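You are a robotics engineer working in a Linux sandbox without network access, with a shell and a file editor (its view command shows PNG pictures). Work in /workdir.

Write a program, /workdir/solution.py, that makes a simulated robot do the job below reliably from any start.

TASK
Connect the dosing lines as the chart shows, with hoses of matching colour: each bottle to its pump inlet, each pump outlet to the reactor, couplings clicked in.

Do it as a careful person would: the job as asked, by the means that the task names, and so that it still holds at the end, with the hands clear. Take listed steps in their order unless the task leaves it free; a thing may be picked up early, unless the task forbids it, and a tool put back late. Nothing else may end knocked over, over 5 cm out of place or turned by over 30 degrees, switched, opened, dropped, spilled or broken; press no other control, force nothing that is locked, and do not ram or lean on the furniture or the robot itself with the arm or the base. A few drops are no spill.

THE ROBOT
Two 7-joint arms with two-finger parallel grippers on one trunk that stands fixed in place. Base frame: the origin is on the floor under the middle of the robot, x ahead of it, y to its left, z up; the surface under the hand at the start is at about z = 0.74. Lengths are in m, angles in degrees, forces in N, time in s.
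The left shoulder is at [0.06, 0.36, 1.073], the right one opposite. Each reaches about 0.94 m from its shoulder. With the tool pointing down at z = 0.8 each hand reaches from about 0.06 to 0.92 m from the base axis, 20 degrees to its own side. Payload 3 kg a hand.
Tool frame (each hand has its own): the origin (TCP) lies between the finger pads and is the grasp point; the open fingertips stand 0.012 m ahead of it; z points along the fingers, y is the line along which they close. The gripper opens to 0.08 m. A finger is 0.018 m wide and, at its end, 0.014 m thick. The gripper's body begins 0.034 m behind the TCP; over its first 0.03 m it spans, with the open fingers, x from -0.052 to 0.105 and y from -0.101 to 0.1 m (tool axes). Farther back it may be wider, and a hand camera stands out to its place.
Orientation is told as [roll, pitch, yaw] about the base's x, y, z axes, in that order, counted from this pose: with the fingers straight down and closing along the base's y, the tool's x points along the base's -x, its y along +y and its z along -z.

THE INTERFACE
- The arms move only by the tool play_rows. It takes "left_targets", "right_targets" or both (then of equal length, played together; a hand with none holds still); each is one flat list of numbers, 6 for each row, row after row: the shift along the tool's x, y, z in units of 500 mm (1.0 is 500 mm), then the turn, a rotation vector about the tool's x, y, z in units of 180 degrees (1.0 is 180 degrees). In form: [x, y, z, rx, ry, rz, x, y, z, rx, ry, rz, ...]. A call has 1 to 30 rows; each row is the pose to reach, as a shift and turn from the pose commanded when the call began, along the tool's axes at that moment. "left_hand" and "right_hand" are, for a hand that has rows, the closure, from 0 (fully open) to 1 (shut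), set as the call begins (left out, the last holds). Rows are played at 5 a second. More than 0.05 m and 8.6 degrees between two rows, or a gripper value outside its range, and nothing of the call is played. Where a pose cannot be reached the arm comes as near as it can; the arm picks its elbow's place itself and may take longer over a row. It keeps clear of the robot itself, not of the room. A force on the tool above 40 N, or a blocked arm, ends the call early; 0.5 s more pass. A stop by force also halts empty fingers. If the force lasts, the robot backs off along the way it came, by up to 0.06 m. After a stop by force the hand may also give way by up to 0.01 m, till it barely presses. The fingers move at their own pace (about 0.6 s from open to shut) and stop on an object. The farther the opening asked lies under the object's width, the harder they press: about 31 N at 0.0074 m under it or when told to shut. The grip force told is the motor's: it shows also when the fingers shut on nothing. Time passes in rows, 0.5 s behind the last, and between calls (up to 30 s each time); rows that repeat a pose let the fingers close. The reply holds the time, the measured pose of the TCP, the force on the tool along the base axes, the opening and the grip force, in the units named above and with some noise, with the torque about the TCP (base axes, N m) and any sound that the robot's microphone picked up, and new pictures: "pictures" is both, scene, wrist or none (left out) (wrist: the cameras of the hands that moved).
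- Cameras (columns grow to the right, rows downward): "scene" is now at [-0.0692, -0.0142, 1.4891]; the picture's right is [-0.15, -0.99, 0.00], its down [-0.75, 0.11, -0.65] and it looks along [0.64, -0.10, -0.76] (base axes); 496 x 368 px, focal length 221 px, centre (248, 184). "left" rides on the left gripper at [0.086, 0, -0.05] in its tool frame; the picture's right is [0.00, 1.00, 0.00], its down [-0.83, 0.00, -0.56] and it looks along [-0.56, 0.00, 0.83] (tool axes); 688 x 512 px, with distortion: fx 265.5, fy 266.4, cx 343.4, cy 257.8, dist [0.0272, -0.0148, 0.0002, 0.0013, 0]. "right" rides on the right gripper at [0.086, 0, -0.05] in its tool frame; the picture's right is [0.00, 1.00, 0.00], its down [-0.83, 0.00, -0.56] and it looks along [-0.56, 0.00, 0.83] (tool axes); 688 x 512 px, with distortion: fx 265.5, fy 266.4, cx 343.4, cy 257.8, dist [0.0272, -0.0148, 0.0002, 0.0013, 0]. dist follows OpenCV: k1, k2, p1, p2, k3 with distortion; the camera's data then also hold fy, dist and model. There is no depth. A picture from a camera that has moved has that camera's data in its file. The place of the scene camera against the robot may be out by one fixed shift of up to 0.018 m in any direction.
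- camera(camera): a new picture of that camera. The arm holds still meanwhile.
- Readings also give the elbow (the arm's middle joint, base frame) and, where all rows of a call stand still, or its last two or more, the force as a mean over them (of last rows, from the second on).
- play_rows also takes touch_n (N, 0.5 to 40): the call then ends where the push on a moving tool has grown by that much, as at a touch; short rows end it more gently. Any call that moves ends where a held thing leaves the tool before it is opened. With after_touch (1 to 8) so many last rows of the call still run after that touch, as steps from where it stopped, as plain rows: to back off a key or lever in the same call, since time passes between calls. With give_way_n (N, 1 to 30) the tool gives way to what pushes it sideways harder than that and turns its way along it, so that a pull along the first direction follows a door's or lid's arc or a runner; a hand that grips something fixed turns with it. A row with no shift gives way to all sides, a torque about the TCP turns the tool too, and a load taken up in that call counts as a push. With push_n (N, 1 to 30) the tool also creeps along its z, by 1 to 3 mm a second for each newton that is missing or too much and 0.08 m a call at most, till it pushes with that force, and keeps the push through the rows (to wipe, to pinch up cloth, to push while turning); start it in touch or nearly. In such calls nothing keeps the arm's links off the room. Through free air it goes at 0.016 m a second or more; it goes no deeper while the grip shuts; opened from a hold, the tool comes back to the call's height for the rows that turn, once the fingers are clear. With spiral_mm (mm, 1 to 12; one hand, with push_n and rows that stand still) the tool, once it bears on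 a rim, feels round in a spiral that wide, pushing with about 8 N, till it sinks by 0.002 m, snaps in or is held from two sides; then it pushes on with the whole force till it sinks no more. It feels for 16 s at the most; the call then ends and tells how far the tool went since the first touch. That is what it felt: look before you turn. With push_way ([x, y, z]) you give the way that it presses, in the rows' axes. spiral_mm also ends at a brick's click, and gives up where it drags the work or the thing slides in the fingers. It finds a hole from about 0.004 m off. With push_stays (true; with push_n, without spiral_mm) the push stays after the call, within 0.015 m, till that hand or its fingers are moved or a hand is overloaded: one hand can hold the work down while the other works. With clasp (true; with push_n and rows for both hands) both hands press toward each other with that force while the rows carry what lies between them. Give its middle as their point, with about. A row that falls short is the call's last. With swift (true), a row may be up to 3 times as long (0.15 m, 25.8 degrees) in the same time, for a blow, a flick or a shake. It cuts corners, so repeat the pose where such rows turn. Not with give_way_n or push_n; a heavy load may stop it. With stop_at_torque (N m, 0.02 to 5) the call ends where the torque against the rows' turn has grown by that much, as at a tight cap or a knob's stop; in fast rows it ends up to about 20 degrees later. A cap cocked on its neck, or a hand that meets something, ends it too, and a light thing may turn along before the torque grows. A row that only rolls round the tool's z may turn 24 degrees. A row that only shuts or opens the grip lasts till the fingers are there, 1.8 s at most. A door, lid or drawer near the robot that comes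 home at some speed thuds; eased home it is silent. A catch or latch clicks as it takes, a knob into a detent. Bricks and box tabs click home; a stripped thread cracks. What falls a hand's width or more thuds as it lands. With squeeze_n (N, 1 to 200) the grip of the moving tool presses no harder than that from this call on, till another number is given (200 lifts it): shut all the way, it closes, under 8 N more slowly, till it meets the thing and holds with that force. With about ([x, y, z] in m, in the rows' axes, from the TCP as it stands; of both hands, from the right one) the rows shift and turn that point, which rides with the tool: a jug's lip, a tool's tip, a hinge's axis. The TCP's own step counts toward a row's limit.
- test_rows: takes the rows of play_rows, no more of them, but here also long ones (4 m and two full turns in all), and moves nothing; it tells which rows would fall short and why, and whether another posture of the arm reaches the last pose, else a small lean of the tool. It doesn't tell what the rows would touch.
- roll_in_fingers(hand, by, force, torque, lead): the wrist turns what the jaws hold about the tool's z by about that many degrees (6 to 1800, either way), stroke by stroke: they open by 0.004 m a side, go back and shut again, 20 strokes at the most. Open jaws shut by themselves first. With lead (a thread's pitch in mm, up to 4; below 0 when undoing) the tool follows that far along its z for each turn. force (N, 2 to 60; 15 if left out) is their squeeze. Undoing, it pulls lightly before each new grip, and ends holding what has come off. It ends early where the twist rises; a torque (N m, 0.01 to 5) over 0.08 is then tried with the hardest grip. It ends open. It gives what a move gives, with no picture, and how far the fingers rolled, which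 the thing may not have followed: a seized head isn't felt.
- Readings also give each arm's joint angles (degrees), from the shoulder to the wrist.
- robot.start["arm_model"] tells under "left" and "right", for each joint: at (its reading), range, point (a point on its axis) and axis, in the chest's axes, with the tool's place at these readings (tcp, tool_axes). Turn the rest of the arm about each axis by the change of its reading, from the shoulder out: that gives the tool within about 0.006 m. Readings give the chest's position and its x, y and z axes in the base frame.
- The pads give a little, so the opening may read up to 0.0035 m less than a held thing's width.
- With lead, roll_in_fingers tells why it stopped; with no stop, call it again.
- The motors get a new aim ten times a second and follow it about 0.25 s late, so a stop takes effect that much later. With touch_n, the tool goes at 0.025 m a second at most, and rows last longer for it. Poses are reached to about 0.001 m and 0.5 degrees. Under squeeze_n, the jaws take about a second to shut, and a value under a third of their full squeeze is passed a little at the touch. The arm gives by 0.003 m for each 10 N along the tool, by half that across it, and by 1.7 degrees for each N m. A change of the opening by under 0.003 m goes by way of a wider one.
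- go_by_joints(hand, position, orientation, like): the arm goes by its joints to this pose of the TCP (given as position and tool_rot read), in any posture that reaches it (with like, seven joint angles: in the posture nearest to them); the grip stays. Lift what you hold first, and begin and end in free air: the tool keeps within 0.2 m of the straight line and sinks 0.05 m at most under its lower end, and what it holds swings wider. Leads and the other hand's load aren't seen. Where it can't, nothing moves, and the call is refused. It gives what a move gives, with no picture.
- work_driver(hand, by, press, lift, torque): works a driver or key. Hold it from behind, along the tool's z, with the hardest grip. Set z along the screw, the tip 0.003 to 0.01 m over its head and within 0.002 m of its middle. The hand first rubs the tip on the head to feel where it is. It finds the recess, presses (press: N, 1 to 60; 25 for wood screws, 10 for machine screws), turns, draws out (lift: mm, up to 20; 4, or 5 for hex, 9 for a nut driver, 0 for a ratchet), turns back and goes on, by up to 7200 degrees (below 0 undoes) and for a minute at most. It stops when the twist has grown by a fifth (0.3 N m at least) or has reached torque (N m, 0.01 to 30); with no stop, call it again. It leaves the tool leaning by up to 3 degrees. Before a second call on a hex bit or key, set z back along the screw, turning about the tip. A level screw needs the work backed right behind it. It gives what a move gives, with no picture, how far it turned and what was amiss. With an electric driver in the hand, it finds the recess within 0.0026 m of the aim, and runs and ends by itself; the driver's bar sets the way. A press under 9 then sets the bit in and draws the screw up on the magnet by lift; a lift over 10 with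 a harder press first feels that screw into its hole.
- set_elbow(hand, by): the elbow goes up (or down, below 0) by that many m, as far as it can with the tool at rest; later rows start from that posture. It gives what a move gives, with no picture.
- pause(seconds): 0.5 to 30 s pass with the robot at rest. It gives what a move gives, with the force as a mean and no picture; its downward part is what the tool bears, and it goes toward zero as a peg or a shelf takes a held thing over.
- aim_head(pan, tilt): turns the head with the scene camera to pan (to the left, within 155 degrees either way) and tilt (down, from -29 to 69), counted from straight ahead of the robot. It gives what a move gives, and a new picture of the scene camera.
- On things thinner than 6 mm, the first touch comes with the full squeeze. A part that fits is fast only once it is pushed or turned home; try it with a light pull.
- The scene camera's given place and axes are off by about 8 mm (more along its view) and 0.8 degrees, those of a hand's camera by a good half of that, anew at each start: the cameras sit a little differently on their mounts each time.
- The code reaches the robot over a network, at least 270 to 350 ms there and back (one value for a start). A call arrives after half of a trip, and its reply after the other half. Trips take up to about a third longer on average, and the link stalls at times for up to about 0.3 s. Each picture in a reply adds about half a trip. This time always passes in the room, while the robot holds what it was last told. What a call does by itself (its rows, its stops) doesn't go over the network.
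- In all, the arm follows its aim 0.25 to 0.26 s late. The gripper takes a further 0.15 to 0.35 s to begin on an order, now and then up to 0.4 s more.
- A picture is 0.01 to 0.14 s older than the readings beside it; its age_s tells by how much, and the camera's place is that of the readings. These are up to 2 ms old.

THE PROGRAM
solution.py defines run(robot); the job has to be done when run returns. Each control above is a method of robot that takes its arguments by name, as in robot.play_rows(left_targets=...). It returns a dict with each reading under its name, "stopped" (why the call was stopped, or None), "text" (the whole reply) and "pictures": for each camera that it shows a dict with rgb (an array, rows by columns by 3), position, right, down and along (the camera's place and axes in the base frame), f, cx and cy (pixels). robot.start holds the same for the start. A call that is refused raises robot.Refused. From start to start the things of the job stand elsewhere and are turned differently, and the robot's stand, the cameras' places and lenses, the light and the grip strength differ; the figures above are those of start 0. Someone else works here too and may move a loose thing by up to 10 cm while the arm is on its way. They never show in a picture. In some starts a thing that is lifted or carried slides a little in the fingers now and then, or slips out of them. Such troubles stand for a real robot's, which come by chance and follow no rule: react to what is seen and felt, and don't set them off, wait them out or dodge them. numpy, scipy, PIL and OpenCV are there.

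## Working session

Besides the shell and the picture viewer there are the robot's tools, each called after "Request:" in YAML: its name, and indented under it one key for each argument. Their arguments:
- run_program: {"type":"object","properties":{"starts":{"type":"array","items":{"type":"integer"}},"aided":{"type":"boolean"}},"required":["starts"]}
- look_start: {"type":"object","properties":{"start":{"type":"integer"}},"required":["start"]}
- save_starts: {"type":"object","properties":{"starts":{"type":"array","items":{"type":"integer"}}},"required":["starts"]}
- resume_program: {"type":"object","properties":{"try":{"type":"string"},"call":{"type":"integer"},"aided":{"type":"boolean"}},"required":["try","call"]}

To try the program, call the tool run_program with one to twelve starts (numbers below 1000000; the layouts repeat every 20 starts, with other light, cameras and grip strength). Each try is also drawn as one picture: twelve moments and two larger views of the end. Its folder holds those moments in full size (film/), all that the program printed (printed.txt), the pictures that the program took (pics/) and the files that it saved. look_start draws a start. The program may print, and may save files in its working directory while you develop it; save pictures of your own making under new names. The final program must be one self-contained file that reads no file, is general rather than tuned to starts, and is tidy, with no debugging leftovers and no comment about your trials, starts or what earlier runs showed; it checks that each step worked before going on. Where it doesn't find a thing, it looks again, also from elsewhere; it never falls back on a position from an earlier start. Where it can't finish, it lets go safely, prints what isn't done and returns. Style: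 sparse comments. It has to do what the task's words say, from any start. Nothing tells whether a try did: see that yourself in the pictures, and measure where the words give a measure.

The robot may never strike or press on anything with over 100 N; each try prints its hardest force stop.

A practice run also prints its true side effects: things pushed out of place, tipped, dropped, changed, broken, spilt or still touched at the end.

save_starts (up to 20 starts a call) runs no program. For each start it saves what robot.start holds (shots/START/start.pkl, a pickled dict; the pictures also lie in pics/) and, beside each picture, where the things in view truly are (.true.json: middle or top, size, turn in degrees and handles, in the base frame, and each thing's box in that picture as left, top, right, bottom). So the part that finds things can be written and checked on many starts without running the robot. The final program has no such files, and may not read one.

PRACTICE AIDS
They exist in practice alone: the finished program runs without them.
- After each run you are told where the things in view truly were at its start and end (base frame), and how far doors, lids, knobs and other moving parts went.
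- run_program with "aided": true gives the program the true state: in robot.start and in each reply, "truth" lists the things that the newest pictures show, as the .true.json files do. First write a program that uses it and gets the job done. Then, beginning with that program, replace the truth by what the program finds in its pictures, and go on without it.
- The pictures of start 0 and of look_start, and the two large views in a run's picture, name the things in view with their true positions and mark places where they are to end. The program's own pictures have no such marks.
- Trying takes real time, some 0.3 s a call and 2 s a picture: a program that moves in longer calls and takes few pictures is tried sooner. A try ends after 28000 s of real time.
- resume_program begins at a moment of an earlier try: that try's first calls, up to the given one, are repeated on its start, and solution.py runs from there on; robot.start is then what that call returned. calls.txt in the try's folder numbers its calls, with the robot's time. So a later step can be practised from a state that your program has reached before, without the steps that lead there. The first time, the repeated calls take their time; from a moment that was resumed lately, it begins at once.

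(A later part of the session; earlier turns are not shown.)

```bash
cd /workdir && cat src/c_arm.py src/d_rig.py
```

```text
class Arm:
    """An arm's kinematics, to foresee how its joints go along a path. q holds one posture in each row."""

    def __init__(self, model, chest):
        self.zero = np.array(model["at"])
        self.low, self.high = np.transpose(model["range"])
        self.axes = np.array([unit(a) for a in model["axis"]])
        self.points = np.add(model["point"], chest)
        self.tool = np.add(model["tcp"], chest), Rotation.from_matrix(np.transpose(model["tool_axes"])).as_matrix()

    def forward(self, q):
        """The tool's place and axes, and each joint's point and axis."""
        turns = Rotation.from_rotvec(((q - self.zero)[..., None] * self.axes).reshape(-1, 3), degrees=True).as_matrix()
        frame, origin, points, hinges = np.tile(np.eye(3), (len(q), 1, 1)), 0, [], []
        for k in range(7):
            points.append(frame @ self.points[k] + origin)
            hinges.append(frame @ self.axes[k])
            frame = frame @ turns[k::7]
            origin = points[-1] - frame @ self.points[k]
        return frame @ self.tool[0] + origin, frame @ self.tool[1], np.stack(points, 1), np.stack(hinges, 1)

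    def toward(self, q, pose, rounds):
        """The postures after least joint motion toward the pose, and their margins to the joints' ends."""
        for _ in range(rounds):
            place, frame, points, hinges = self.forward(q)
            miss = np.hstack([pose[0] - place, 0.3 * rotvec(pose[1] @ frame.swapaxes(1, 2))])
            effect = np.concatenate([np.cross(hinges, place[:, None] - points), 0.3 * hinges], 2)
            change = (effect @ np.linalg.solve(effect.swapaxes(1, 2) @ effect + 1e-4 * np.eye(6), miss[..., None]))[..., 0]
            q = q + np.degrees(change / np.maximum(np.abs(change).max(1, keepdims=True) / 0.3, 1))
        margin = np.minimum(q - self.low, self.high - q).min(1)
        return q, np.minimum(margin, 56 - 4000 * np.linalg.norm(miss, axis=1))

    def follow(self, q, path):
        """The least margin along the path for each posture at its start."""
        q, least = self.toward(np.atleast_2d(q), path[0], 2)
        for a, b in zip(path, path[1:]):
            for pose in between(a, b, steps(a, b, 0.025, 6)):
                q, margin = self.toward(q, pose, 2)
                least = np.minimum(least, margin)
        return least

    def stiff_path(self, q, shift):
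        """Poses that shift the tool while the wrist's three joints rest."""
        q, poses = q[None].copy(), []
        for _ in range(9):
            place, frame, points, hinges = self.forward(q)
            poses.append((place[0], frame[0]))
            q[0, :4] += np.degrees(np.linalg.pinv(np.cross(hinges[0, :4], place - points[0, :4]).T) @ shift / 8)
        return poses[2::2]

    def best_start(self, usual, path):
        """The posture, with the elbow swung from the usual one, that follows the path best, and its margin."""
        starts = self.toward(usual[None].astype(float), path[0], 15)[0]
        for _ in range(9):
            ends = self.toward(starts[[0, -1]] + np.outer([-5, 5], [-1, 0, 1, 0, 0, 0, 0]), path[0], 3)[0]
            starts = np.vstack([ends[0], starts, ends[1]])
        least = ndimage.minimum_filter1d(self.follow(starts, path), 3, mode="nearest")
        score = np.minimum(least, 15) - 0.4 * np.abs(np.arange(-9, 10))
        return starts[score.argmax()], score.max()


class Body:
    """The robot's two arms, with their newest readings."""

    def __init__(self, robot):
        self.robot = robot
        self.now = dict(robot.start)
        self.arms = {side: Arm(robot.start["arm_model"][side], robot.start["chest position"]) for side in SIDES}
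        self.fix = {side: np.zeros(6) for side in SIDES}

    def call(self, control, **arguments):
        try:
            reply = getattr(self.robot, control)(**arguments)
        except self.robot.Refused as refusal:
            raise Trouble(f"{control} was refused: {refusal}") from None
        self.now.update(reply)
        return reply

    def pose(self, side):
        turned = Rotation.from_euler("xyz", self.now[side + "_tool_rot"], degrees=True).as_matrix()
        return np.array(self.now[side + "_position"], float), turned @ TOOL_DOWN

    def joints(self, side):
        return np.array(self.now[side + "_joint angles"], float)

    def gap(self, side):
        return self.now[side + "_finger_gap"]

    def look(self, side):
        return View(self.call("camera", camera=side)["pictures"][side], self.fix[side])

    def rows(self, side, poses):
        place, frame = self.pose(side)
        return [float(v) for p, f in poses for v in (*frame.T @ (p - place) / 0.5, *rotvec(frame.T @ f) / np.pi)]

    def reaches(self, side, path):
        reply = self.robot.test_rows(**{side + "_targets": self.rows(side, path)})
        return "short" not in reply["text"]

    def move(self, paths, step=0.03, settle=0, **options):
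        """Moves the hands together along straight lines through the poses of their paths."""
        lines = {side: [self.pose(side)] for side in paths}
        for k in range(max(map(len, paths.values()))):
            goals = {side: path[min(k, len(path) - 1)] for side, path in paths.items()}
            n = max(steps(lines[side][-1], goal, step, 7) for side, goal in goals.items())
            for side, goal in goals.items():
                lines[side] += between(lines[side][-1], goal, n)
        lines = {side: line[1:] + line[-1:] * settle for side, line in lines.items()}
        count = max(map(len, lines.values()))
        for part in np.array_split(np.arange(count), -(-count // 22)):
            rows = {side + "_targets": self.rows(side, [line[k] for k in part]) for side, line in lines.items()}
            reply = self.call("play_rows", **rows, **options)
            if reply["stopped"]:
                raise Trouble(reply["stopped"])
            for side, line in lines.items():
                if steps(self.pose(side), line[part[-1]], 0.012, 5) > 1:
                    raise Trouble(f"the {side} hand fell short")

    def swing(self, side, pose, like):
        """Goes to a pose in free air by the joints, ending in a known posture."""
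        orientation = Rotation.from_matrix(pose[1] @ TOOL_DOWN).as_euler("xyz", degrees=True)
        reply = self.call("go_by_joints", hand=side, position=pose[0].tolist(), orientation=orientation.tolist(),
                          like=[float(v) for v in like])
        if reply["stopped"]:
            raise Trouble(reply["stopped"])

    def grip(self, side, closure, **options):
        self.call("play_rows", **{side + "_targets": [0.0] * 24, side + "_hand": closure}, **options)


def column(top, radius, depth):
    """Points on the lid and the wall of an upright cylinder."""
    ring = np.array([heading(a) for a in range(0, 360, 20)]) * radius
    return np.vstack([top, top + ring / 2] + [top + ring - d * Z for d in np.arange(0, depth + 1e-6, 0.012)])


def arch(a, b):
    """Points along a hose that stands plugged into two ports."""
    t = np.radians(np.linspace(0, 180, 33))[:, None]
    rise = 0.14 - 0.25 * max(np.linalg.norm(b - a) - 0.07, 0)
    bow = a + (b - a) * (1 - np.cos(t)) / 2 + Z * (COUPLING + rise * np.sin(t) ** 0.6)
    return np.vstack([bow] + [end + np.outer(np.arange(COUPLING, 0.08, 0.008), Z) for end in (a, b)])


class Line:
    """One connection: the hand on its side serves the bottle or the reactor, the other hand the pump."""

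    def __init__(self, colour, side, pump, outer):
        self.colour, self.outer, self.inner = colour, side, OTHER[side]
        self.ports = {self.inner: pump, self.outer: outer}
        self.plugged = set()

    def __str__(self):
        return f"{self.colour} line on the {self.outer} of the pump"


class Rig:
    """The lines in their working order, and what stands in the hands' way."""

    def __init__(self, ports):
        self.lines = []
        for colour in COLOURS:
            points = sorted((point for c, point in ports if c == colour), key=lambda p: p[1])
            self.lines += [Line(colour, "left", points[2], points[3]), Line(colour, "right", points[1], points[0])]
        self.centre = np.mean([line.ports[line.inner] for line in self.lines], axis=0)
        self.table = self.centre[2] - PORT_HEIGHT
        cramped = "left" if self.centre[1] > 0 else "right"
        row = {line.colour: line.ports[line.inner][0] for line in self.lines}
        self.lines.sort(key=lambda line: (-row[line.colour], line.inner != cramped))

        heights = np.arange(0, 0.27, 0.015)
        chart = [(self.centre[0] + 0.12 + h / 2, self.centre[1] + v, SURFACE + h) for h in heights for v in np.arange(-0.3, 0.31, 0.015)]
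        tops = [point for _, point in ports]
        middles = [(a.ports[a.inner] + b.ports[b.inner]) / 2 for a, b in zip(self.lines[::2], self.lines[1::2])]
        self.fixed = np.vstack([chart] + [column(p, 0.01, 0) for p in tops] + [column(p - 0.012 * Z, 0.037, 0.1) for p in tops + middles])

    def hard(self):
        couplings = [column(line.ports[side] + 0.03 * Z, 0.008, 0.024) for line in self.lines for side in line.plugged]
        return np.vstack([self.fixed] + couplings)

    def soft(self):
        return np.vstack([self.fixed[:1]] + [arch(*line.ports.values()) for line in self.lines if len(line.plugged) == 2])

    def hides(self, eye, points):
        """Whether the lines of sight to the points pass the rig, its hoses or the chart."""
        hidden = np.zeros(len(points), bool)
        for low, high in (((-0.095, -0.22, -0.2), (0.12, 0.2, 0.17)), ((0.12, -0.36, -0.2), (0.6, 0.36, 0.17))):
            t = (self.centre + np.array([low, high])[:, None] - eye) / (points - eye + 1e-12)
            hidden |= np.maximum(t.min(0).max(1), 0) < np.minimum(t.max(0).min(1), 1)
        return hidden
```

```bash
cd /workdir && cat src/e_job.py
```

```text
HANGING = np.diag([1.0, -1.0, -1.0])
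UPRIGHT = np.array([14, -35, -15, 140, -10, 75, -85])
ASLANT = np.array([67, -12, -20, 142, 68, 18, -85])
SURVEY = ((110, 15, 0.27), (180, 0, 0.25), (230, -10, 0.25), (270, -50, 0.22))
SECOND_SURVEY = ((160, 25, 0.25), (135, -5, 0.22), (205, -25, 0.22))
FREE = 1.13
HALF_OPEN = 0.6


class Job:
    """Azimuths are given as for the left hand and mirrored for the right one."""

    def __init__(self, robot):
        self.body = Body(robot)
        self.rig = None
        self.held = {}
        self.azimuth = {}

    def holding(self, side):
        gap = self.body.gap(side)
        return "tube" if 0.0025 < gap < 0.0115 else "coupling" if 0.0115 <= gap < 0.02 else None

    def tried(self, action, *arguments, **options):
        """Runs a step whose failure can be lived with."""
        try:
            action(*arguments, **options)
            return True
        except Trouble as trouble:
            print(trouble)
            return False

    def rise(self, sides, height=FREE):
        poses = {side: self.body.pose(side) for side in sides}
        paths = {side: [shifted(pose, (height - pose[0][2]) * Z)] for side, pose in poses.items() if pose[0][2] < height - 0.02}
        if paths:
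            self.tried(self.body.move, paths)

    def go(self, side, pose, like):
        """Brings an empty hand to a pose above the work."""
        self.rise([side], FREE - 0.02)
        if not self.tried(self.body.swing, side, pose, like):
            self.body.move({side: [pose]})

    def aside(self, side, y=0.0):
        """A pose that keeps this hand away from the other one's work at y."""
        return np.array([0.45, SIGN[side] * max(0.35, SIGN[side] * y + 0.4), FREE + 0.02]), axes(mirrored(side, 90), 0)

    # Finding the ports

    def survey(self):
        sights = []

        def note(side, view):
            sights.append((side, view, find_bores(view)))

        def spots():
            found = []
            for _, view, bores in sights:
                for colour, pixel in bores:
                    point = view.on_level(pixel, SURFACE + PORT_HEIGHT)[0]
                    if all(c != colour or np.linalg.norm(p - point) > 0.04 for c, p in found):
                        found.append((colour, point))
            return np.array([point for _, point in found])

        for side in SIDES:
            note(side, View(self.body.now["pictures"][side], np.zeros(6)))
        for x, y in ((0.55, 0), (0.7, 0), (0.55, 0.25), (0.55, -0.25), (0.7, 0.25), (0.7, -0.25)):
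            if len(spots()) < 4:
                side = "left" if y >= 0 else "right"
                self.go(OTHER[side], self.aside(OTHER[side], y), UPRIGHT)
                self.tried(self.body.move, {side: [view_pose(np.array([x, y, SURFACE + PORT_HEIGHT]), 180, 0, 0.33)]})
                note(side, self.body.look(side))
        if len(spots()) < 4:
            raise Trouble("no ports found")

        for views in (SURVEY, SECOND_SURVEY):
            for side in SIDES:
                self.go(OTHER[side], self.aside(OTHER[side], np.median(spots()[:, 1]) - 0.05 * SIGN[side]), UPRIGHT)
                for azimuth, lean, distance in views:
                    pose = view_pose(np.median(spots(), axis=0), mirrored(side, azimuth), lean, distance)
                    self.tried(self.body.move, {side: [pose]}, step=0.04, settle=3)
                    note(side, self.body.look(side))
            ports, fix = adjust(sights)
            if all(sum(c == colour for c, _ in ports) == 4 for colour in COLOURS):
                self.body.fix, self.rig = fix, Rig(ports)
                return
        raise Trouble(f"only {len(ports)} ports could be told apart")

    # Lifting a hose by its tube

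    def meeting(self, taker):
        """Where a coupling should hang for this hand to take it."""
        return np.array([np.clip(self.rig.centre[0] - 0.19, 0.40, 0.48), -0.05 * SIGN[taker], 1.05])

    def showing(self, giver, arc=0.06):
        """The pose in which a hand that holds the tube lets the far coupling hang at the meeting place."""
        return self.meeting(OTHER[giver]) + [0.007, 0.075 * SIGN[giver], TUBE - arc], axes(mirrored(giver, 85), 0)

    def home(self, side):
        place = np.array([max(0.38, self.rig.centre[0] - 0.19), self.rig.centre[1] + 0.3 * SIGN[side], FREE])
        self.go(side, (place, axes(mirrored(side, 90), -15)), UPRIGHT)

    def lying(self, side, colour):
        """The centre lines of loose hoses that this hand's camera sees on the table."""
        view = self.body.look(side)
        pixels = np.argwhere(view.hose_mask(colour))[:, ::-1]
        if not len(pixels):
            return []
        points = view.on_level(pixels, self.rig.table + 0.012)
        return strands(points[(np.linalg.norm(points - view.place, axis=1) < 0.75) & ~self.rig.hides(view.place, points)])

    def tube_grip(self, hose, arc, lean):
        k = round((COUPLING + arc) / 0.005)
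        if k + 4 >= len(hose):
            return None
        way = hose[k - 4] - hose[k + 4]
        return hose[k - 1:k + 2].mean(0) + 0.007 * Z, axes(np.degrees(np.arctan2(way[1], way[0])), lean)

    def pick_paths(self, side, grip, arc):
        """The way to a pose from which the tube is seen again, and the way on from the grip."""
        way = unit(grip[1][:, 0] * [1, 1, 0])
        shown = self.showing(side, arc)
        back = (shown[0][0] - grip[0][0]) * X
        hover = shifted(grip, 0.12 * Z + max(arc - 0.06, 0) * way)
        return ([shifted(grip, 0.3 * Z + 0.6 * back), hover],
                [shifted(grip, 0.1 * Z), shifted(grip, 0.31 * Z + 0.5 * back - 0.05 * way), shown])

    def choose_pick(self, line, hoses):
        options = []
        for side, hose, arc, lean in product(SIDES, hoses, (0.06, 0.045, 0.08, 0.1), (0, 15, -15)):
            grip = self.tube_grip(hose, arc, lean)
            if grip:
                twist = np.degrees(np.arccos(unit(grip[1][:, 0] * [1, 1, 0]) @ Y * SIGN[side]))
                reach = np.linalg.norm(grip[0][:2] - self.body.arms[side].points[0, :2])
                cost = twist / 30 + abs(arc - 0.06) * 40 + abs(lean) / 12 + max(reach - 0.45, 0) * 8 + (side != line.inner) * 0.3
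                options.append((cost, side, hose, arc, lean, grip))
        obstacles = np.vstack([self.rig.hard(), self.rig.soft()])
        for _, side, hose, arc, lean, grip in sorted(options, key=lambda option: option[0]):
            down, up = self.pick_paths(side, grip, arc)
            if min(clearance(pose, obstacles).min() for pose in (grip, down[1], up[0])) > 0.012:
                path = down + [grip] + up
                margin = self.body.arms[side].follow(self.body.joints(side), [self.body.pose(side)] + path)[0]
                if margin > 4 and self.body.reaches(side, path[:-1]):
                    return side, hose, arc, lean
        return None

    def pick(self, line):
        body = self.body
        for side in SIDES:
            self.home(side)
        choice = self.choose_pick(line, [hose for side in SIDES for hose in self.lying(side, line.colour)])
        if not choice:
            raise Trouble("no hose found that can be gripped")
        side, hose, arc, lean = choice
        grip = self.tube_grip(hose, arc, lean)
        body.move({side: self.pick_paths(side, grip, arc)[0], OTHER[side]: [self.aside(OTHER[side], grip[0][1])]},
                  step=0.04, settle=2, **{side + "_hand": 0.65})
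        again = [self.tube_grip(hose, arc, lean) for hose in self.lying(side, line.colour)]
        again = [pose for pose in again if pose and steps(pose, grip, 0.015, 15) == 1]
        if not again:
            raise Trouble("the hose no longer lies where it was seen")
        grip = again[0]
        body.move({side: [shifted(grip, 0.03 * Z), shifted(grip, 0.008 * Z)]}, step=0.02, settle=1)
        down = between(body.pose(side), shifted(grip, -0.012 * Z), 10)
        body.call("play_rows", **{side + "_targets": body.rows(side, down)}, touch_n=3)
        body.move({side: [shifted(body.pose(side), 0.0012 * Z)]}, settle=3, squeeze_n=15, **{side + "_hand": 1.0})
        if self.holding(side) != "tube":
            body.grip(side, HALF_OPEN)
            raise Trouble("the fingers missed the tube")
        body.move({side: self.pick_paths(side, grip, arc)[1]})

    # Taking the couplings

    def carrying(self, side, point, azimuth):
        """The pose that holds this hand's coupling upright with its shoulder at the point."""
        if side not in self.held:
            return hold_pose(point, mirrored(side, azimuth))
        shoulder, slant = self.held[side]
        frame = axes(mirrored(side, azimuth), min(slant, 45.5))
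        return point - frame @ shoulder, frame

    def raised(self, giver):
        return self.carrying(giver, self.meeting(OTHER[giver]) + [0, 0.08 * SIGN[giver], 0.235], 100)

    def sight(self, side, colour, guess, reach):
        for _ in range(2):
            coupling, quality = find_coupling(self.body.look(side), colour, guess, reach)
            if quality > 0.45:
                return coupling
        raise Trouble("the hanging coupling is not seen")

    def measure(self, side, colour):
        """Looks how the coupling sits in the fingers."""
        view, (place, frame) = self.body.look(side), self.body.pose(side)
        shoulder, slant = self.held[side]
        guess = place + frame @ shoulder, frame @ turn(Y, slant)
        coupling, quality = fit_coupling([view], colour, guess, 0.004, 2)
        if quality < 0.5:
            wider = [fit_coupling([view], colour, (guess[0] + slid * guess[1][:, 2], guess[1]), 0.006, 8) for slid in (0, 0.007, -0.007)]
            coupling, quality = max(wider + [(coupling, quality + 0.05)], key=lambda fit: fit[1])
        if quality > 0.25:
            self.note_hold(side, coupling)

    def note_hold(self, side, coupling):
        place, frame = self.body.pose(side)
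        axis = coupling[1][:, 2] @ frame
        self.held[side] = (coupling[0] - place) @ frame * [1, 0, 1], np.degrees(np.arctan2(axis[0], axis[2]))

    def sits_well(self, side, least):
        shoulder, slant = self.held[side]
        return least < shoulder @ turn(Y, slant)[:, 2] < 0.033 and 36 < slant < 51

    def let_go(self, side):
        """Opens a hand and draws it off the hose."""
        self.body.grip(side, 0.4)
        self.held.pop(side, None)
        self.body.move({side: [shifted(self.body.pose(side), [0, 0.1 * SIGN[side], 0.05])]})

    def hand_over(self, line):
        body = self.body
        giver = max(SIDES, key=lambda side: (self.holding(side) == "coupling", self.holding(side) == "tube"))
        taker, first = OTHER[giver], self.holding(giver) == "tube"
        place, out = self.meeting(taker), heading(mirrored(taker, 105))
        if self.holding(taker):
            self.let_go(taker)
        self.held.pop(taker, None)
        if not first:
            self.rise([giver], 1.2)
            body.move({giver: [self.raised(giver)]})
        grip = self.carrying(taker, place, 105)
        approach = [shifted(grip, 0.19 * out + 0.06 * Z), shifted(grip, 0.1 * out)]
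        later = [self.raised(taker)] * first + self.route(line, taker, self.azimuth[taker]) + self.entry(line, taker, self.azimuth[taker])
        self.go(taker, approach[0], body.arms[taker].best_start(ASLANT, approach + [grip] + later)[0])
        body.move({taker: approach[1:]}, settle=3, **{taker + "_hand": 0.4})

        coupling = self.sight(taker, line.colour, (place, HANGING), 0.13)
        if np.linalg.norm(coupling[0] - place) > 0.025:
            body.move({giver: [shifted(body.pose(giver), place - coupling[0])]}, step=0.02, settle=10)
            coupling = self.sight(taker, line.colour, (place, coupling[1]), 0.05)
        for distance, reach in ((0.04, 0.03), (0, 0.015)):
            body.move({taker: [shifted(self.taking(taker, coupling), distance * out)]}, step=0.015, settle=2)
            coupling = self.sight(taker, line.colour, coupling, reach)
        if steps(body.pose(taker), self.taking(taker, coupling), 0.002, 10) > 1:
            body.move({taker: [self.taking(taker, coupling)]}, step=0.005, settle=1)
        self.note_hold(taker, coupling)
        body.grip(taker, 1.0, squeeze_n=200)
        if self.holding(taker) != "coupling":
            self.let_go(taker)
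            raise Trouble("the fingers missed the coupling")
        self.measure(taker, line.colour)

    def taking(self, side, coupling):
        axis = coupling[1][:, 2]
        return hold_pose(coupling[0], mirrored(side, 105), -Z if -axis[2] > np.cos(np.radians(5)) else axis)

    # Plugging in

    def route(self, line, side, azimuth):
        """The poses by which a hand brings its coupling near its port; the pump's hand comes low from the side."""
        pump, across = line.ports[line.inner], SIGN[line.outer]
        front = np.array([self.rig.centre[0] - 0.14, across * max(across * pump[1] + 0.05, 0), 1.0])
        low = np.array([self.rig.centre[0] - 0.12, pump[1] + across * 0.05, pump[2] + 0.057])
        out = heading(mirrored(side, azimuth))
        if side == line.inner:
            stops = (front, 95), (low, 105), (pump + 0.045 * Z + 0.035 * out, azimuth)
        else:
            beside = 0.15 * across * Y
            stops = (front + beside + 0.05 * Z, 100), (low + beside + 0.12 * Z, 100), (line.ports[side] + 0.13 * Z + 0.04 * out, azimuth)
        return [self.carrying(side, *stop) for stop in stops]

    def entry(self, line, side, azimuth):
        """Near the port, over it, in it, and two poses on the way out."""
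        out = heading(mirrored(side, azimuth))
        offsets = (0.045, 0.02), (0.02, 0), (0, 0), (0.02, 0.015), (0.05, 0.05)
        return [self.carrying(side, line.ports[side] + up * Z + back * out, azimuth) for up, back in offsets]

    def choose_azimuths(self, line):
        hard, soft = self.rig.hard(), self.rig.soft()

        def score(side, azimuth, usual):
            entry = self.entry(line, side, azimuth)
            room = min(clearance(pose, hard).min() for pose in entry)
            pressed = np.clip(0.008 - clearance(entry[2], soft), 0, 0.02).sum()
            path = [self.carrying(side, self.meeting(side), 105)] + self.route(line, side, azimuth) + entry
            margin = self.body.arms[side].best_start(ASLANT, path)[1]
            return 6000 * min(room - 0.004, 0) + min(margin, 10) - 40 * pressed - 0.03 * abs(azimuth - usual)

        self.azimuth = {line.inner: max(range(120, 170, 5), key=lambda a: score(line.inner, a, 140)),
                        line.outer: max(range(55, 120, 10), key=lambda a: score(line.outer, a, 95))}

    def carry(self, line):
        routes = {side: self.route(line, side, self.azimuth[side]) for side in SIDES}
        self.body.move({side: route[:2] for side, route in routes.items()}, step=0.025)
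        for side in SIDES:
            self.measure(side, line.colour)
        for side in SIDES:
            if not self.sits_well(side, 0.021):
                raise Trouble(f"the coupling has slid in the {side} hand")
        self.body.move({side: self.route(line, side, self.azimuth[side])[2:] for side in SIDES}, step=0.025)

    def plug(self, line, side):
        body = self.body
        for attempt in range(3):
            near, over = self.entry(line, side, self.azimuth[side])[:2]
            body.move({side: [near]}, step=0.025)
            if attempt or side == line.outer:
                self.measure(side, line.colour)
                over = self.entry(line, side, self.azimuth[side])[1]
            body.move({side: [over]}, step=0.012, settle=2)
            reply = body.call("play_rows", **{side + "_targets": [0.0] * 30}, push_n=18 + 3 * attempt,
                              push_way=(-Z @ body.pose(side)[1]).tolist(), spiral_mm=5)
            seated = body.pose(side)
            body.move({side: [shifted(seated, 0.003 * Z)]}, step=0.002, settle=3)
            if "snap" in str(reply.get("heard")) and body.now[side + "_mean force"][2] < -2:
                break
            body.move({side: [shifted(seated, 0.025 * Z)]}, step=0.005)
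        else:
            raise Trouble("the coupling does not click in")
        line.plugged.add(side)
        body.grip(side, HALF_OPEN)
        way_out = self.entry(line, side, self.azimuth[side])[3:]
        del self.held[side]
        self.tried(body.move, {side: way_out}, step=0.022)
        away = 0.22 * Z + 0.04 * heading(mirrored(side, self.azimuth[side])) + 0.04 * SIGN[side] * Y
        self.tried(body.move, {side: body.arms[side].stiff_path(body.joints(side), away)}, step=0.035)

    # The whole job

    def work(self, line):
        if not line.plugged:
            if not any(map(self.holding, SIDES)):
                self.pick(line)
            while not all(self.holding(side) == "coupling" for side in SIDES):
                self.hand_over(line)
            self.carry(line)
            self.plug(line, line.inner)
        self.plug(line, line.outer)

    def connect(self, line):
        self.choose_azimuths(line)
        for _ in range(3):
            if self.tried(self.work, line):
                return
            if line.plugged:
                break
            self.rise(SIDES)
        raise Trouble("gave up")

    def run(self):
        self.survey()
        for line in self.rig.lines:
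            self.connect(line)
        for side in SIDES:
            self.home(side)


def run(robot):
    Job(robot).run()
```

```bash
cd /workdir; cat dev/tail.py; cat dev/load.py; cat dev/build.sh
```

```text
# ---- development only
import pickle, sys, time
np.set_printoptions(linewidth=250, suppress=True, precision=4)
_call, _n, _log = Body.call, [0], []


def _logged(self, control, **a):
    who = [f.f_code.co_name for f in (sys._getframe(k) for k in range(1, 5)) if f.f_code.co_name not in ("move", "tried", "<listcomp>", "wrapped")][:2]
    r = _call(self, control, **a)
    _n[0] += 1
    sides = [s for s in SIDES if s + "_targets" in a or s in (a.get("hand"), a.get("camera"))]
    if control != "camera":
        print("  #%d %.1f %s" % (_n[0], self.now["clock"], "/".join(who[::-1])), " ".join("%s %s q%s F%s g%.4f" % (s[0], np.round(self.now[s + "_position"], 3), np.round(self.joints(s)).astype(int), np.round(self.now[s + "_contact_force"]).astype(int), self.gap(s)) for s in sides),
              r.get("heard") or "", (r.get("stopped") or "")[:150], [v for k, v in r.items() if "since the first" in k] or "", flush=True)
    _log.append((_n[0], control, who, {k: v for k, v in self.now.items() if k not in ("pictures", "arm_model", "text")}))
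    return r


Body.call = _logged


def _true(job, colour, shoulder, axis):
    k = [t for t in job.body.now.get("truth", []) if t["name"] == colour + " coupling"]
    if not k:
        return ""
    t = min(k, key=lambda t: np.linalg.norm(np.array(t["centre"]) - shoulder))
    return "err %s true tilt %s" % (((shoulder - 0.006 * axis - t["centre"]) * 1000).round(1), t.get("tilt"))


def _wrap(cls, name, after):
    f = getattr(cls, name)

    def wrapped(self, *a, **k):
        r = f(self, *a, **k)
        after(self, r, *a)
        return r
    setattr(cls, name, wrapped)


def _measured(j, r, side, colour):
    p, A = j.body.pose(side)
    sh, sl = j.held[side]
    print("    held #%d" % _n[0], side, "s %.4f out %.4f slant %.1f" % (sh @ turn(Y, sl)[:, 2], -sh @ turn(Y, sl)[:, 0], sl), _true(j, colour, p + A @ sh, A @ turn(Y, sl)[:, 2]), "q", np.round(_q[-3:], 2))
    del _q[:]


_q, _fit = [], fit_coupling


def fit_coupling(*a):
    r = _fit(*a)
    _q.append(r[1])
    return r


def _sighted(j, r, side, colour, *a):
    print("    sight #%d" % _n[0], r[0], "tilt %.1f" % np.degrees(np.arccos(-r[1][2, 2])), _true(j, colour, r[0], r[1][:, 2]), "q %.2f" % max(_q))
    del _q[:]


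_wrap(Job, "measure", _measured)
_wrap(Job, "sight", _sighted)
_wrap(Job, "survey", lambda j, r: print("RIG", j.rig.centre, j.body.fix))
_wrap(Job, "choose_azimuths", lambda j, r, line: print("LINE", line, j.azimuth))
_wrap(Job, "choose_pick", lambda j, r, line, hoses: print("    pick #%d" % _n[0], [(h[0][:2].round(3).tolist(), len(h)) for h in hoses], r and (r[0], r[1][0], r[2:])))
_wrap(Arm, "best_start", lambda j, r, *a: sys._getframe(2).f_code.co_name == "hand_over" and print("    posture", r[0].round(), round(r[1])))


def run(robot):
    job = Job(robot)
    try:
        job.run()
    finally:
        pickle.dump((job.body.fix, job.rig and [(l.colour, l.outer, l.ports) for l in job.rig.lines], _log), open("log.pkl", "wb"))
import glob,pickle,time,json
for f in sorted(glob.glob('/workdir/src/*.py')): exec(compile(open(f).read(),f,'exec'))
np.set_printoptions(linewidth=220,suppress=True,precision=3)
L_,C_,lay=pickle.load(open('/workdir/dev/layouts.pkl','rb'))
class Fake:
    Refused=Exception
    def __init__(s,n): s.start=pickle.load(open('/workdir/shots/%d/start.pkl'%n,'rb'))
    def test_rows(s,**k): return {'text':'ok'}
def fakejob(n):
    j=Job(Fake(n)); x=lay[n][0]
    cols='red red red red yellow yellow blue blue yellow yellow blue blue'.split()
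    j.rig=Rig([(c,np.array([x[0],x[1],0.8533])+turn(Z,x[2])@(p*[1,1,0])) for c,p in zip(cols,L_)])
    return j
from PIL import Image
def pic(run,n,side):
    f=glob.glob('/workdir/runs/%s/pics/%03d_%s.png'%(run,n,side))[0]
    d=json.load(open(f[:-4]+'.json')); d['rgb']=np.array(Image.open(f).convert('RGB')); return d
def pics(run):
    return sorted((int(f.split('/')[-1][:3]),f.split('_')[-1][:-4]) for f in glob.glob('/workdir/runs/%s/pics/*.png'%run))
#!/bin/sh
cd /workdir; cat src/*.py "$@" > solution.py; python3 -m py_compile solution.py && wc -l solution.py; rm -rf __pycache__
```

```bash
cd /workdir && ls runs; cat runs/016_start12/printed.txt | cut -c1-260; cat runs/016_start12/calls.txt | tail -50; nproc; free -g
```

```text
002_start1
003_start0
004_start0
005_start0
006_start0
007_start0
008_start0
009_start0
010_start0
011_start0
012_start0
013_start7
014_start7
015_start0
016_start12
  #1 3.7 swing/_logged r [ 0.45  -0.421  1.15 ] q[ 14 -32 -19 136 -10  74 -90] F[0 0 0] g0.0799   
  #2 7.3 survey/_logged l [0.499 0.132 1.005] q[ 19  -8   7 142  19  37 -58] F[1 0 0] g0.0802   
  #4 11.4 survey/_logged l [0.482 0.03  1.011] q[ 19   2  19 126  -1  53  38] F[0 0 0] g0.0802   
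  #6 14.9 survey/_logged l [0.52  0.01  1.018] q[ 19   9  16 116   9  57  80] F[ 1 -1  0] g0.0802   
  #8 18.4 survey/_logged l [0.536 0.108 0.968] q[  6   6  12 134  70  49  54] F[-1  0 -1] g0.0802   
  #10 20.9 rise/_logged l [0.537 0.108 1.109] q[  4  -8  11 130  60  60  72] F[0 0 0] g0.0802   
  #11 25.9 swing/_logged l [0.45 0.48 1.15] q[ 13 -31 -26 134 -13  74 -95] F[0 0 0] g0.0802   
  #12 29.2 survey/_logged r [ 0.499 -0.072  1.004] q[ 31  -4   1 137  16  36 -50] F[ 0  1 -1] g0.0799   
  #14 33.4 survey/_logged r [0.483 0.03  1.011] q[ 36   8   7 117  -1  54  43] F[-1  0  0] g0.0799   
  #16 36.9 survey/_logged r [0.52  0.05  1.018] q[ 36  15   4 108  11  59  84] F[0 0 0] g0.0799   
  #18 40.6 survey/_logged r [ 0.536 -0.047  0.966] q[ 20   9   4 130  75  45  56] F[ 1  0 -1] g0.0799   
RIG [0.5383 0.0213 0.8529] {'left': array([-0.0016,  0.0024, -0.0052, -0.0028, -0.0024,  0.0029]), 'right': array([-0.0059,  0.0045, -0.0056,  0.0002, -0.0035,  0.0014])}
LINE blue line on the right of the pump {'left': 155, 'right': 95}
  #20 43.6 swing/_logged l [0.38  0.321 1.13 ] q[ 16 -41  -1 147 -15  78 -71] F[0 0 0] g0.0802   
  #21 45.4 rise/_logged r [ 0.536 -0.048  1.11 ] q[ 19  -5   4 127  62  53  76] F[1 0 0] g0.0799   
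  #22 49.7 swing/_logged r [ 0.38  -0.278  1.13 ] q[ 18 -38   3 145 -12  79 -66] F[0 0 0] g0.0799   
    pick #24 [([0.345, -0.029], 36), ([0.404, 0.057], 77), ([0.396, 0.432], 77), ([0.355, -0.394], 77), ([0.339, -0.019], 77), ([0.4, 0.065], 38)] ('left', array([0.3956, 0.4316, 0.753 ]), (0.06, 0))
  #25 53.8 pick/_logged l [0.396 0.34  0.88 ] q[ 18 -13 -17 168  -9  25 -80] F[0 0 0] g0.0281 r [ 0.449 -0.35   1.149] q[ 16 -32 -12 137  -7  74 -82] F[-1  1  0] g0.0799   
  #27 56.7 pick/_logged l [0.396 0.342 0.768] q[  11   15   -2  164   21    2 -102] F[-1  0  0] g0.0281   
  #28 59.0 pick/_logged l [0.396 0.343 0.758] q[   8   17    0  163   21    0 -103] F[0 0 0] g0.0281  stopped in row 7 (left hand): the force on the tool changed by as much as was asked; the commanded pose now lies on the row's line, as far along as th 
  #29 61.0 pick/_logged l [0.396 0.342 0.759] q[   8   17    0  163   21    0 -103] F[0 0 0] g0.0050   
  #30 66.4 pick/_logged l [0.406 0.124 1.3  ] q[ 32 -23   2 109   1  94 -62] F[1 0 0] g0.0050   
    posture [ 34. -53.  -6. 165.  39.  42. -69.] 8
  #31 68.5 swing/_logged r [ 0.349 -0.142  1.135] q[ 34 -53  -6 165  39  42 -69] F[ 1 -1  0] g0.0799   
  #32 70.7 hand_over/_logged r [ 0.372 -0.054  1.073] q[ 50 -31  -6 160  56  21 -79] F[-1  0  0] g0.0480   
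    sight #33 [0.3985 0.0534 1.0428] tilt 0.3 err [-1.5  2.4 -0.2] true tilt 0 q 0.99
  #34 73.5 hand_over/_logged r [0.386 0.007 1.068] q[ 56 -20  -6 151  63  17 -81] F[-1  0  1] g0.0480   
    sight #35 [0.3986 0.0542 1.0425] tilt 0.8 err [-1.4  3.1  0.5] true tilt 0 q 0.97
  #36 76.0 hand_over/_logged r [0.397 0.047 1.068] q[ 58 -13  -4 144  64  16 -80] F[0 0 0] g0.0480   
    sight #37 [0.3986 0.0555 1.0424] tilt 2.7 err [-1.5  3.3  0.4] true tilt 0 q 0.95
  #38 78.8 grip/_logged r [0.397 0.046 1.068] q[ 58 -13  -4 144  64  16 -80] F[0 0 0] g0.0153   
    held #39 right s 0.0262 out 0.0081 slant 40.7 err [1.1 3.3 0.3] true tilt 0 q [0.8]
  #40 81.3 grip/_logged l [0.406 0.125 1.299] q[ 32 -23   2 109   1  94 -62] F[0 0 0] g0.0477   
  #41 82.9 let_go/_logged l [0.407 0.224 1.35 ] q[ 29 -28  -5 105  -2 103 -71] F[ 1 -1  0] g0.0477   
  #42 84.7 rise/_logged r [0.396 0.046 1.2  ] q[ 47 -24   2 138  39  30 -55] F[ 1 -1 -1] g0.0153   
  #43 87.1 hand_over/_logged r [ 0.399 -0.137  1.31 ] q[ 38 -42 -12 132  26  65 -59] F[ 1  1 -1] g0.0153   
    posture [ 41. -55. -12. 166.  31.  39. -64.] 8
  #44 89.9 swing/_logged l [0.348 0.141 1.135] q[ 41 -55 -13 166  31  39 -64] F[-1 -1  0] g0.0477   
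  #45 92.1 hand_over/_logged l [0.372 0.055 1.074] q[ 61 -33 -17 161  46  17 -72] F[0 0 1] g0.0477   
    sight #46 [ 0.4046 -0.0538  1.0395] tilt 0.9 err [ 0.7  2.2 -1.6] true tilt 3 q 0.98
  #47 94.9 hand_over/_logged l [ 0.392 -0.007  1.064] q[ 72 -20 -21 151  56  13 -78] F[0 0 0] g0.0477   
    sight #48 [ 0.4044 -0.0533  1.039 ] tilt 1.3 err [ 0.5  2.8 -2. ] true tilt 3 q 0.98
  #49 97.4 hand_over/_logged l [ 0.403 -0.045  1.063] q[ 75 -13 -22 145  60  13 -79] F[0 0 1] g0.0477   
    sight #50 [ 0.4047 -0.0539  1.0374] tilt 1.7 err [ 0.8  2.2 -1.6] true tilt 2 q 0.94
  #51 100.3 grip/_logged l [ 0.403 -0.045  1.063] q[ 75 -13 -22 145  60  13 -79] F[1 1 0] g0.0150   
    held #52 left s 0.0261 out 0.0088 slant 42.1 err [ 0.1  1.8 -1.5] true tilt 2 q [0.67]
  #53 104.7 carry/_logged l [ 0.416 -0.066  0.936] q[  77    9  -24  135  103   18 -117] F[0 0 0] g0.0150 r [ 0.416 -0.232  1.057] q[ 37 -40 -30 162  28  42 -88] F[0 0 0] g0.0153   
    held #54 left s 0.0260 out 0.0086 slant 41.8 err [ 0.6  1.7 -1.3] true tilt 1 q [0.61]
    held #55 right s 0.0264 out 0.0077 slant 40.1 err [ 0.2  3.6 -0. ] true tilt 3 q [0.72]
  #56 108.5 carry/_logged l [ 0.552 -0.006  0.924] q[  75   28  -30  114  130   -6 -104] F[0 0 0] g0.0150 r [ 0.502 -0.198  1.009] q[  56  -15  -45  146   45   42 -107] F[-1  0  0] g0.0153   
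  #57 109.5 plug/_logged l [ 0.566 -0.012  0.924] q[  72   29  -28  111  128   -6 -102] F[-1 -1  1] g0.0150   
  #58 111.3 plug/_logged l [ 0.585 -0.019  0.899] q[  68   34  -24  107  125   -5 -100] F[0 0 0] g0.0150   
  #59 116.3 plug/_logged l [ 0.584 -0.02   0.877] q[  76   39  -34  107  133    0 -102] F[ 1 -1  0] g0.0150 snap stopped in row 5 (left hand): it sank and bears again, or is held from two sides; the commanded pose is now the measured one [[-0.0008, -0.0005, -0
  #60 118.1 plug/_logged l [ 0.584 -0.02   0.877] q[  75   39  -33  107  132    0 -102] F[-4 -1 -2] g0.0150   
  #61 119.9 plug/_logged l [ 0.584 -0.02   0.905] q[  73   35  -30  108  128   -3 -100] F[ 0  1 -1] g0.0150 pop  
  #62 121.1 plug/_logged l [ 0.566 -0.012  0.924] q[  74   30  -29  112  126   -6 -100] F[ 0 -1  0] g0.0150   
    held #63 left s 0.0252 out 0.0101 slant 41.4 err [ 0.5 -0.2 -1. ] true tilt 2 q [0.65]
  #64 123.4 plug/_logged l [ 0.582 -0.019  0.897] q[ 69  34 -25 108 123  -5 -97] F[1 0 0] g0.0150   
  #65 135.2 plug/_logged l [ 0.585 -0.021  0.876] q[ 77  40 -35 108 131   2 -98] F[-4  0  2] g0.0150 snap stopped in row 5 (left hand): it sank and bears again, or is held from two sides; the commanded pose is now the measured one [[0.0017, -0.0015, -0.0147]]
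  #66 137.0 plug/_logged l [ 0.585 -0.021  0.876] q[ 77  40 -35 108 130   1 -98] F[-2  0 -1] g0.0150   
  #67 138.8 plug/_logged l [ 0.586 -0.021  0.903] q[ 74  35 -31 109 125  -2 -96] F[-1  0  0] g0.0150 pop  
  #68 140.1 plug/_logged l [ 0.565 -0.011  0.924] q[ 74  29 -28 113 121  -6 -95] F[0 0 0] g0.0150   
    held #69 left s 0.0231 out 0.0100 slant 41.8 err [ 0.8  0.  -0.6] true tilt 5 q [0.62]
  #70 142.4 plug/_logged l [ 0.583 -0.019  0.896] q[ 73  35 -29 109 122  -3 -94] F[0 0 0] g0.0150   
  #71 150.0 plug/_logged l [ 0.583 -0.02   0.872] q[ 81  41 -39 109 132   4 -98] F[-3  0  1] g0.0150 snap stopped in row 5 (left hand): the force on the tool passed its limit at 40 N (the readings are from after the stop); the commanded pose is now the mea [[0
  #72 151.8 plug/_logged l [ 0.583 -0.02   0.873] q[ 80  41 -38 109 132   4 -98] F[-3  0 -2] g0.0150   
  #73 153.6 plug/_logged l [ 0.583 -0.02   0.901] q[ 79  37 -37 110 127   1 -96] F[0 0 0] g0.0150 pop  
the coupling does not click in
  #74 156.6 rise/_logged l [ 0.583 -0.021  1.13 ] q[123  27 -88 123  49  17 -22] F[0 0 0] g0.0150 r [ 0.501 -0.198  1.129] q[ 48 -26 -35 139  30  52 -88] F[1 0 0] g0.0152   
  #75 160.0 carry/_logged l [ 0.416 -0.063  0.932] q[ 122   24  -72  137  106   34 -110] F[0 0 0] g0.0150 r [ 0.417 -0.231  1.057] q[ 39 -40 -31 162  26  42 -87] F[0 0 0] g0.0152   
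    held #76 left s 0.0207 out 0.0095 slant 41.2 err [-0.3  1.4 -1.2] true tilt 2 q [0.81]
    held #77 right s 0.0262 out 0.0081 slant 40.1 err [0.4 3.  0.7] true tilt 3 q [0.72]
the coupling has slid in the left hand
  #78 163.3 rise/_logged l [ 0.416 -0.063  1.13 ] q[ 151   42 -115  134   83   57  -80] F[0 0 0] g0.0150 r [ 0.418 -0.231  1.13 ] q[ 36 -45 -26 155  23  52 -79] F[0 0 0] g0.0152   
  #79 165.9 carry/_logged l [ 0.415 -0.066  0.932] q[ 129   37  -80  138  110   45 -105] F[0 0 0] g0.0150 r [ 0.416 -0.231  1.056] q[ 39 -40 -32 162  26  42 -87] F[0 0 0] g0.0152   
    held #80 left s 0.0207 out 0.0095 slant 41.1 err [-0.5  0.2 -1. ] true tilt 2 q [0.82]
    held #81 right s 0.0262 out 0.0078 slant 40.3 err [ 0.8  3.2 -0.1] true tilt 3 q [0.66]
the coupling has slid in the left hand
  #82 169.2 rise/_logged l [ 0.415 -0.064  1.128] q[ 153   40 -116  134   81   55  -79] F[ 0  0 -1] g0.0150 r [ 0.417 -0.232  1.13 ] q[ 36 -45 -27 155  23  52 -79] F[0 0 0] g0.0152   
Traceback (most recent call last):
  File "solution.py", line 940, in run
    job.run()
    ~~~~~~~^^
  File "solution.py", line 860, in run
    self.connect(line)
    ~~~~~~~~~~~~^^^^^^
  File "solution.py", line 855, in connect
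    raise Trouble("gave up")
<run_path>.Trouble: gave up
34 71.0 s camera
35 73.5 s play_rows
36 73.8 s camera
37 76.0 s play_rows
38 76.3 s camera
39 78.8 s play_rows
40 79.1 s camera
41 81.3 s play_rows
42 82.9 s play_rows
43 84.7 s play_rows
44 87.1 s play_rows
45 89.9 s go_by_joints
46 92.1 s play_rows
47 92.4 s camera
48 94.9 s play_rows
49 95.3 s camera
50 97.4 s play_rows
51 97.7 s camera
52 100.3 s play_rows
53 100.7 s camera
54 104.7 s play_rows
55 105.0 s camera
56 105.8 s camera
57 108.5 s play_rows
58 109.5 s play_rows
59 111.3 s play_rows
60 116.3 s play_rows
61 118.1 s play_rows
62 119.9 s play_rows
63 121.1 s play_rows
64 121.4 s camera
65 123.4 s play_rows
66 135.2 s play_rows
67 137.0 s play_rows
68 138.8 s play_rows
69 140.1 s play_rows
70 140.4 s camera
71 142.4 s play_rows
72 150.0 s play_rows
73 151.8 s play_rows
74 153.6 s play_rows
75 156.6 s play_rows
76 160.0 s play_rows
77 160.3 s camera
78 160.9 s camera
79 163.3 s play_rows
80 165.9 s play_rows
81 166.2 s camera
82 166.8 s camera
83 169.2 s play_rows
2
               total        used        free      shared  buff/cache   available
Mem:               3           0           3           0           0           3
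Swap:              0           0           0
```

```bash
cd /workdir && cat dev/t23.py; ls runs/016_start12 runs/016_start12/pics | head -80; cat runs/016_start12/pics/052_left.json 2>/dev/null | head -40
```

```text
exec(open('dev/load.py').read())
run='016_start12'
P=[(n,s) for n,s in pics(run) if s!='scene'][:10]
S=[(s,View(pic(run,n,s),np.zeros(6))) for n,s in P]; S=[(s,v,find_bores(v)) for s,v in S]
pt=np.array([0,0.022,0.095])
for lim in (90,50,45,40,35):
    for s,v,b in S: v.mount(np.zeros(6))
    T=[(s,v,[(c,px) for c,px in b if -v.rays(px)[0,2]>np.cos(np.radians(lim))]) for s,v,b in S]
    ports,fix=adjust(T); ports.sort(key=lambda p:(p[0],p[1][1])); Q=np.array([p[1] for p in ports])
    np.set_printoptions(precision=1)
    print(lim,len(Q),Q.mean(0)*1000,[1000*(fix[s][:3]+np.cross(fix[s][3:],pt)) for s in SIDES])
    if lim in (90,40):
      for s,v,b in S:
        e=np.array([min((v.project(Q)-px),key=np.linalg.norm) for c,px in b]); print('   ',s,len(b),e.mean(0),e.std(0),[int(np.degrees(np.arccos(-v.rays(px)[0,2]))) for c,px in b])
crops=[]
for k in (2,3,6,9):
    s,v,b=S[k]; row=[]
    for c,px in (b*2)[:6]:
        x,y=px.round().astype(int); im=cv2.resize(cv2.getRectSubPix(v.rgb,(41,41),tuple(map(float,px))),None,fx=6,fy=6,interpolation=cv2.INTER_CUBIC)
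        q=min((v.project(Q)-px),key=np.linalg.norm); cv2.drawMarker(im,(123,123),(0,255,0),cv2.MARKER_CROSS,10); cv2.drawMarker(im,tuple((123+q*6).astype(int).tolist()),(255,0,255),cv2.MARKER_CROSS,10); row.append(im)
    crops.append(np.hstack(row))
cv2.imwrite('dev/a.png',np.vstack(crops)[...,::-1])
runs/016_start12:
calls.txt
film
film.png
log.pkl
pics
printed.txt
solution.py

runs/016_start12/pics:
000_left.json
000_left.png
000_right.json
000_right.png
000_scene.json
000_scene.png
004_left.json
004_left.png
006_left.json
006_left.png
009_left.json
009_left.png
011_left.json
011_left.png
017_right.json
017_right.png
019_right.json
019_right.png
022_right.json
022_right.png
024_right.json
024_right.png
030_left.json
030_left.png
031_right.json
031_right.png
034_left.json
034_left.png
043_right.json
043_right.png
046_right.json
046_right.png
048_right.json
048_right.png
051_right.json
051_right.png
060_left.json
060_left.png
062_left.json
062_left.png
065_left.json
065_left.png
067_left.json
067_left.png
070_left.json
070_left.png
071_right.json
071_right.png
081_left.json
081_left.png
089_left.json
089_left.png
098_left.json
098_left.png
099_right.json
099_right.png
102_left.json
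102_left.png
103_right.json
103_right.png
```

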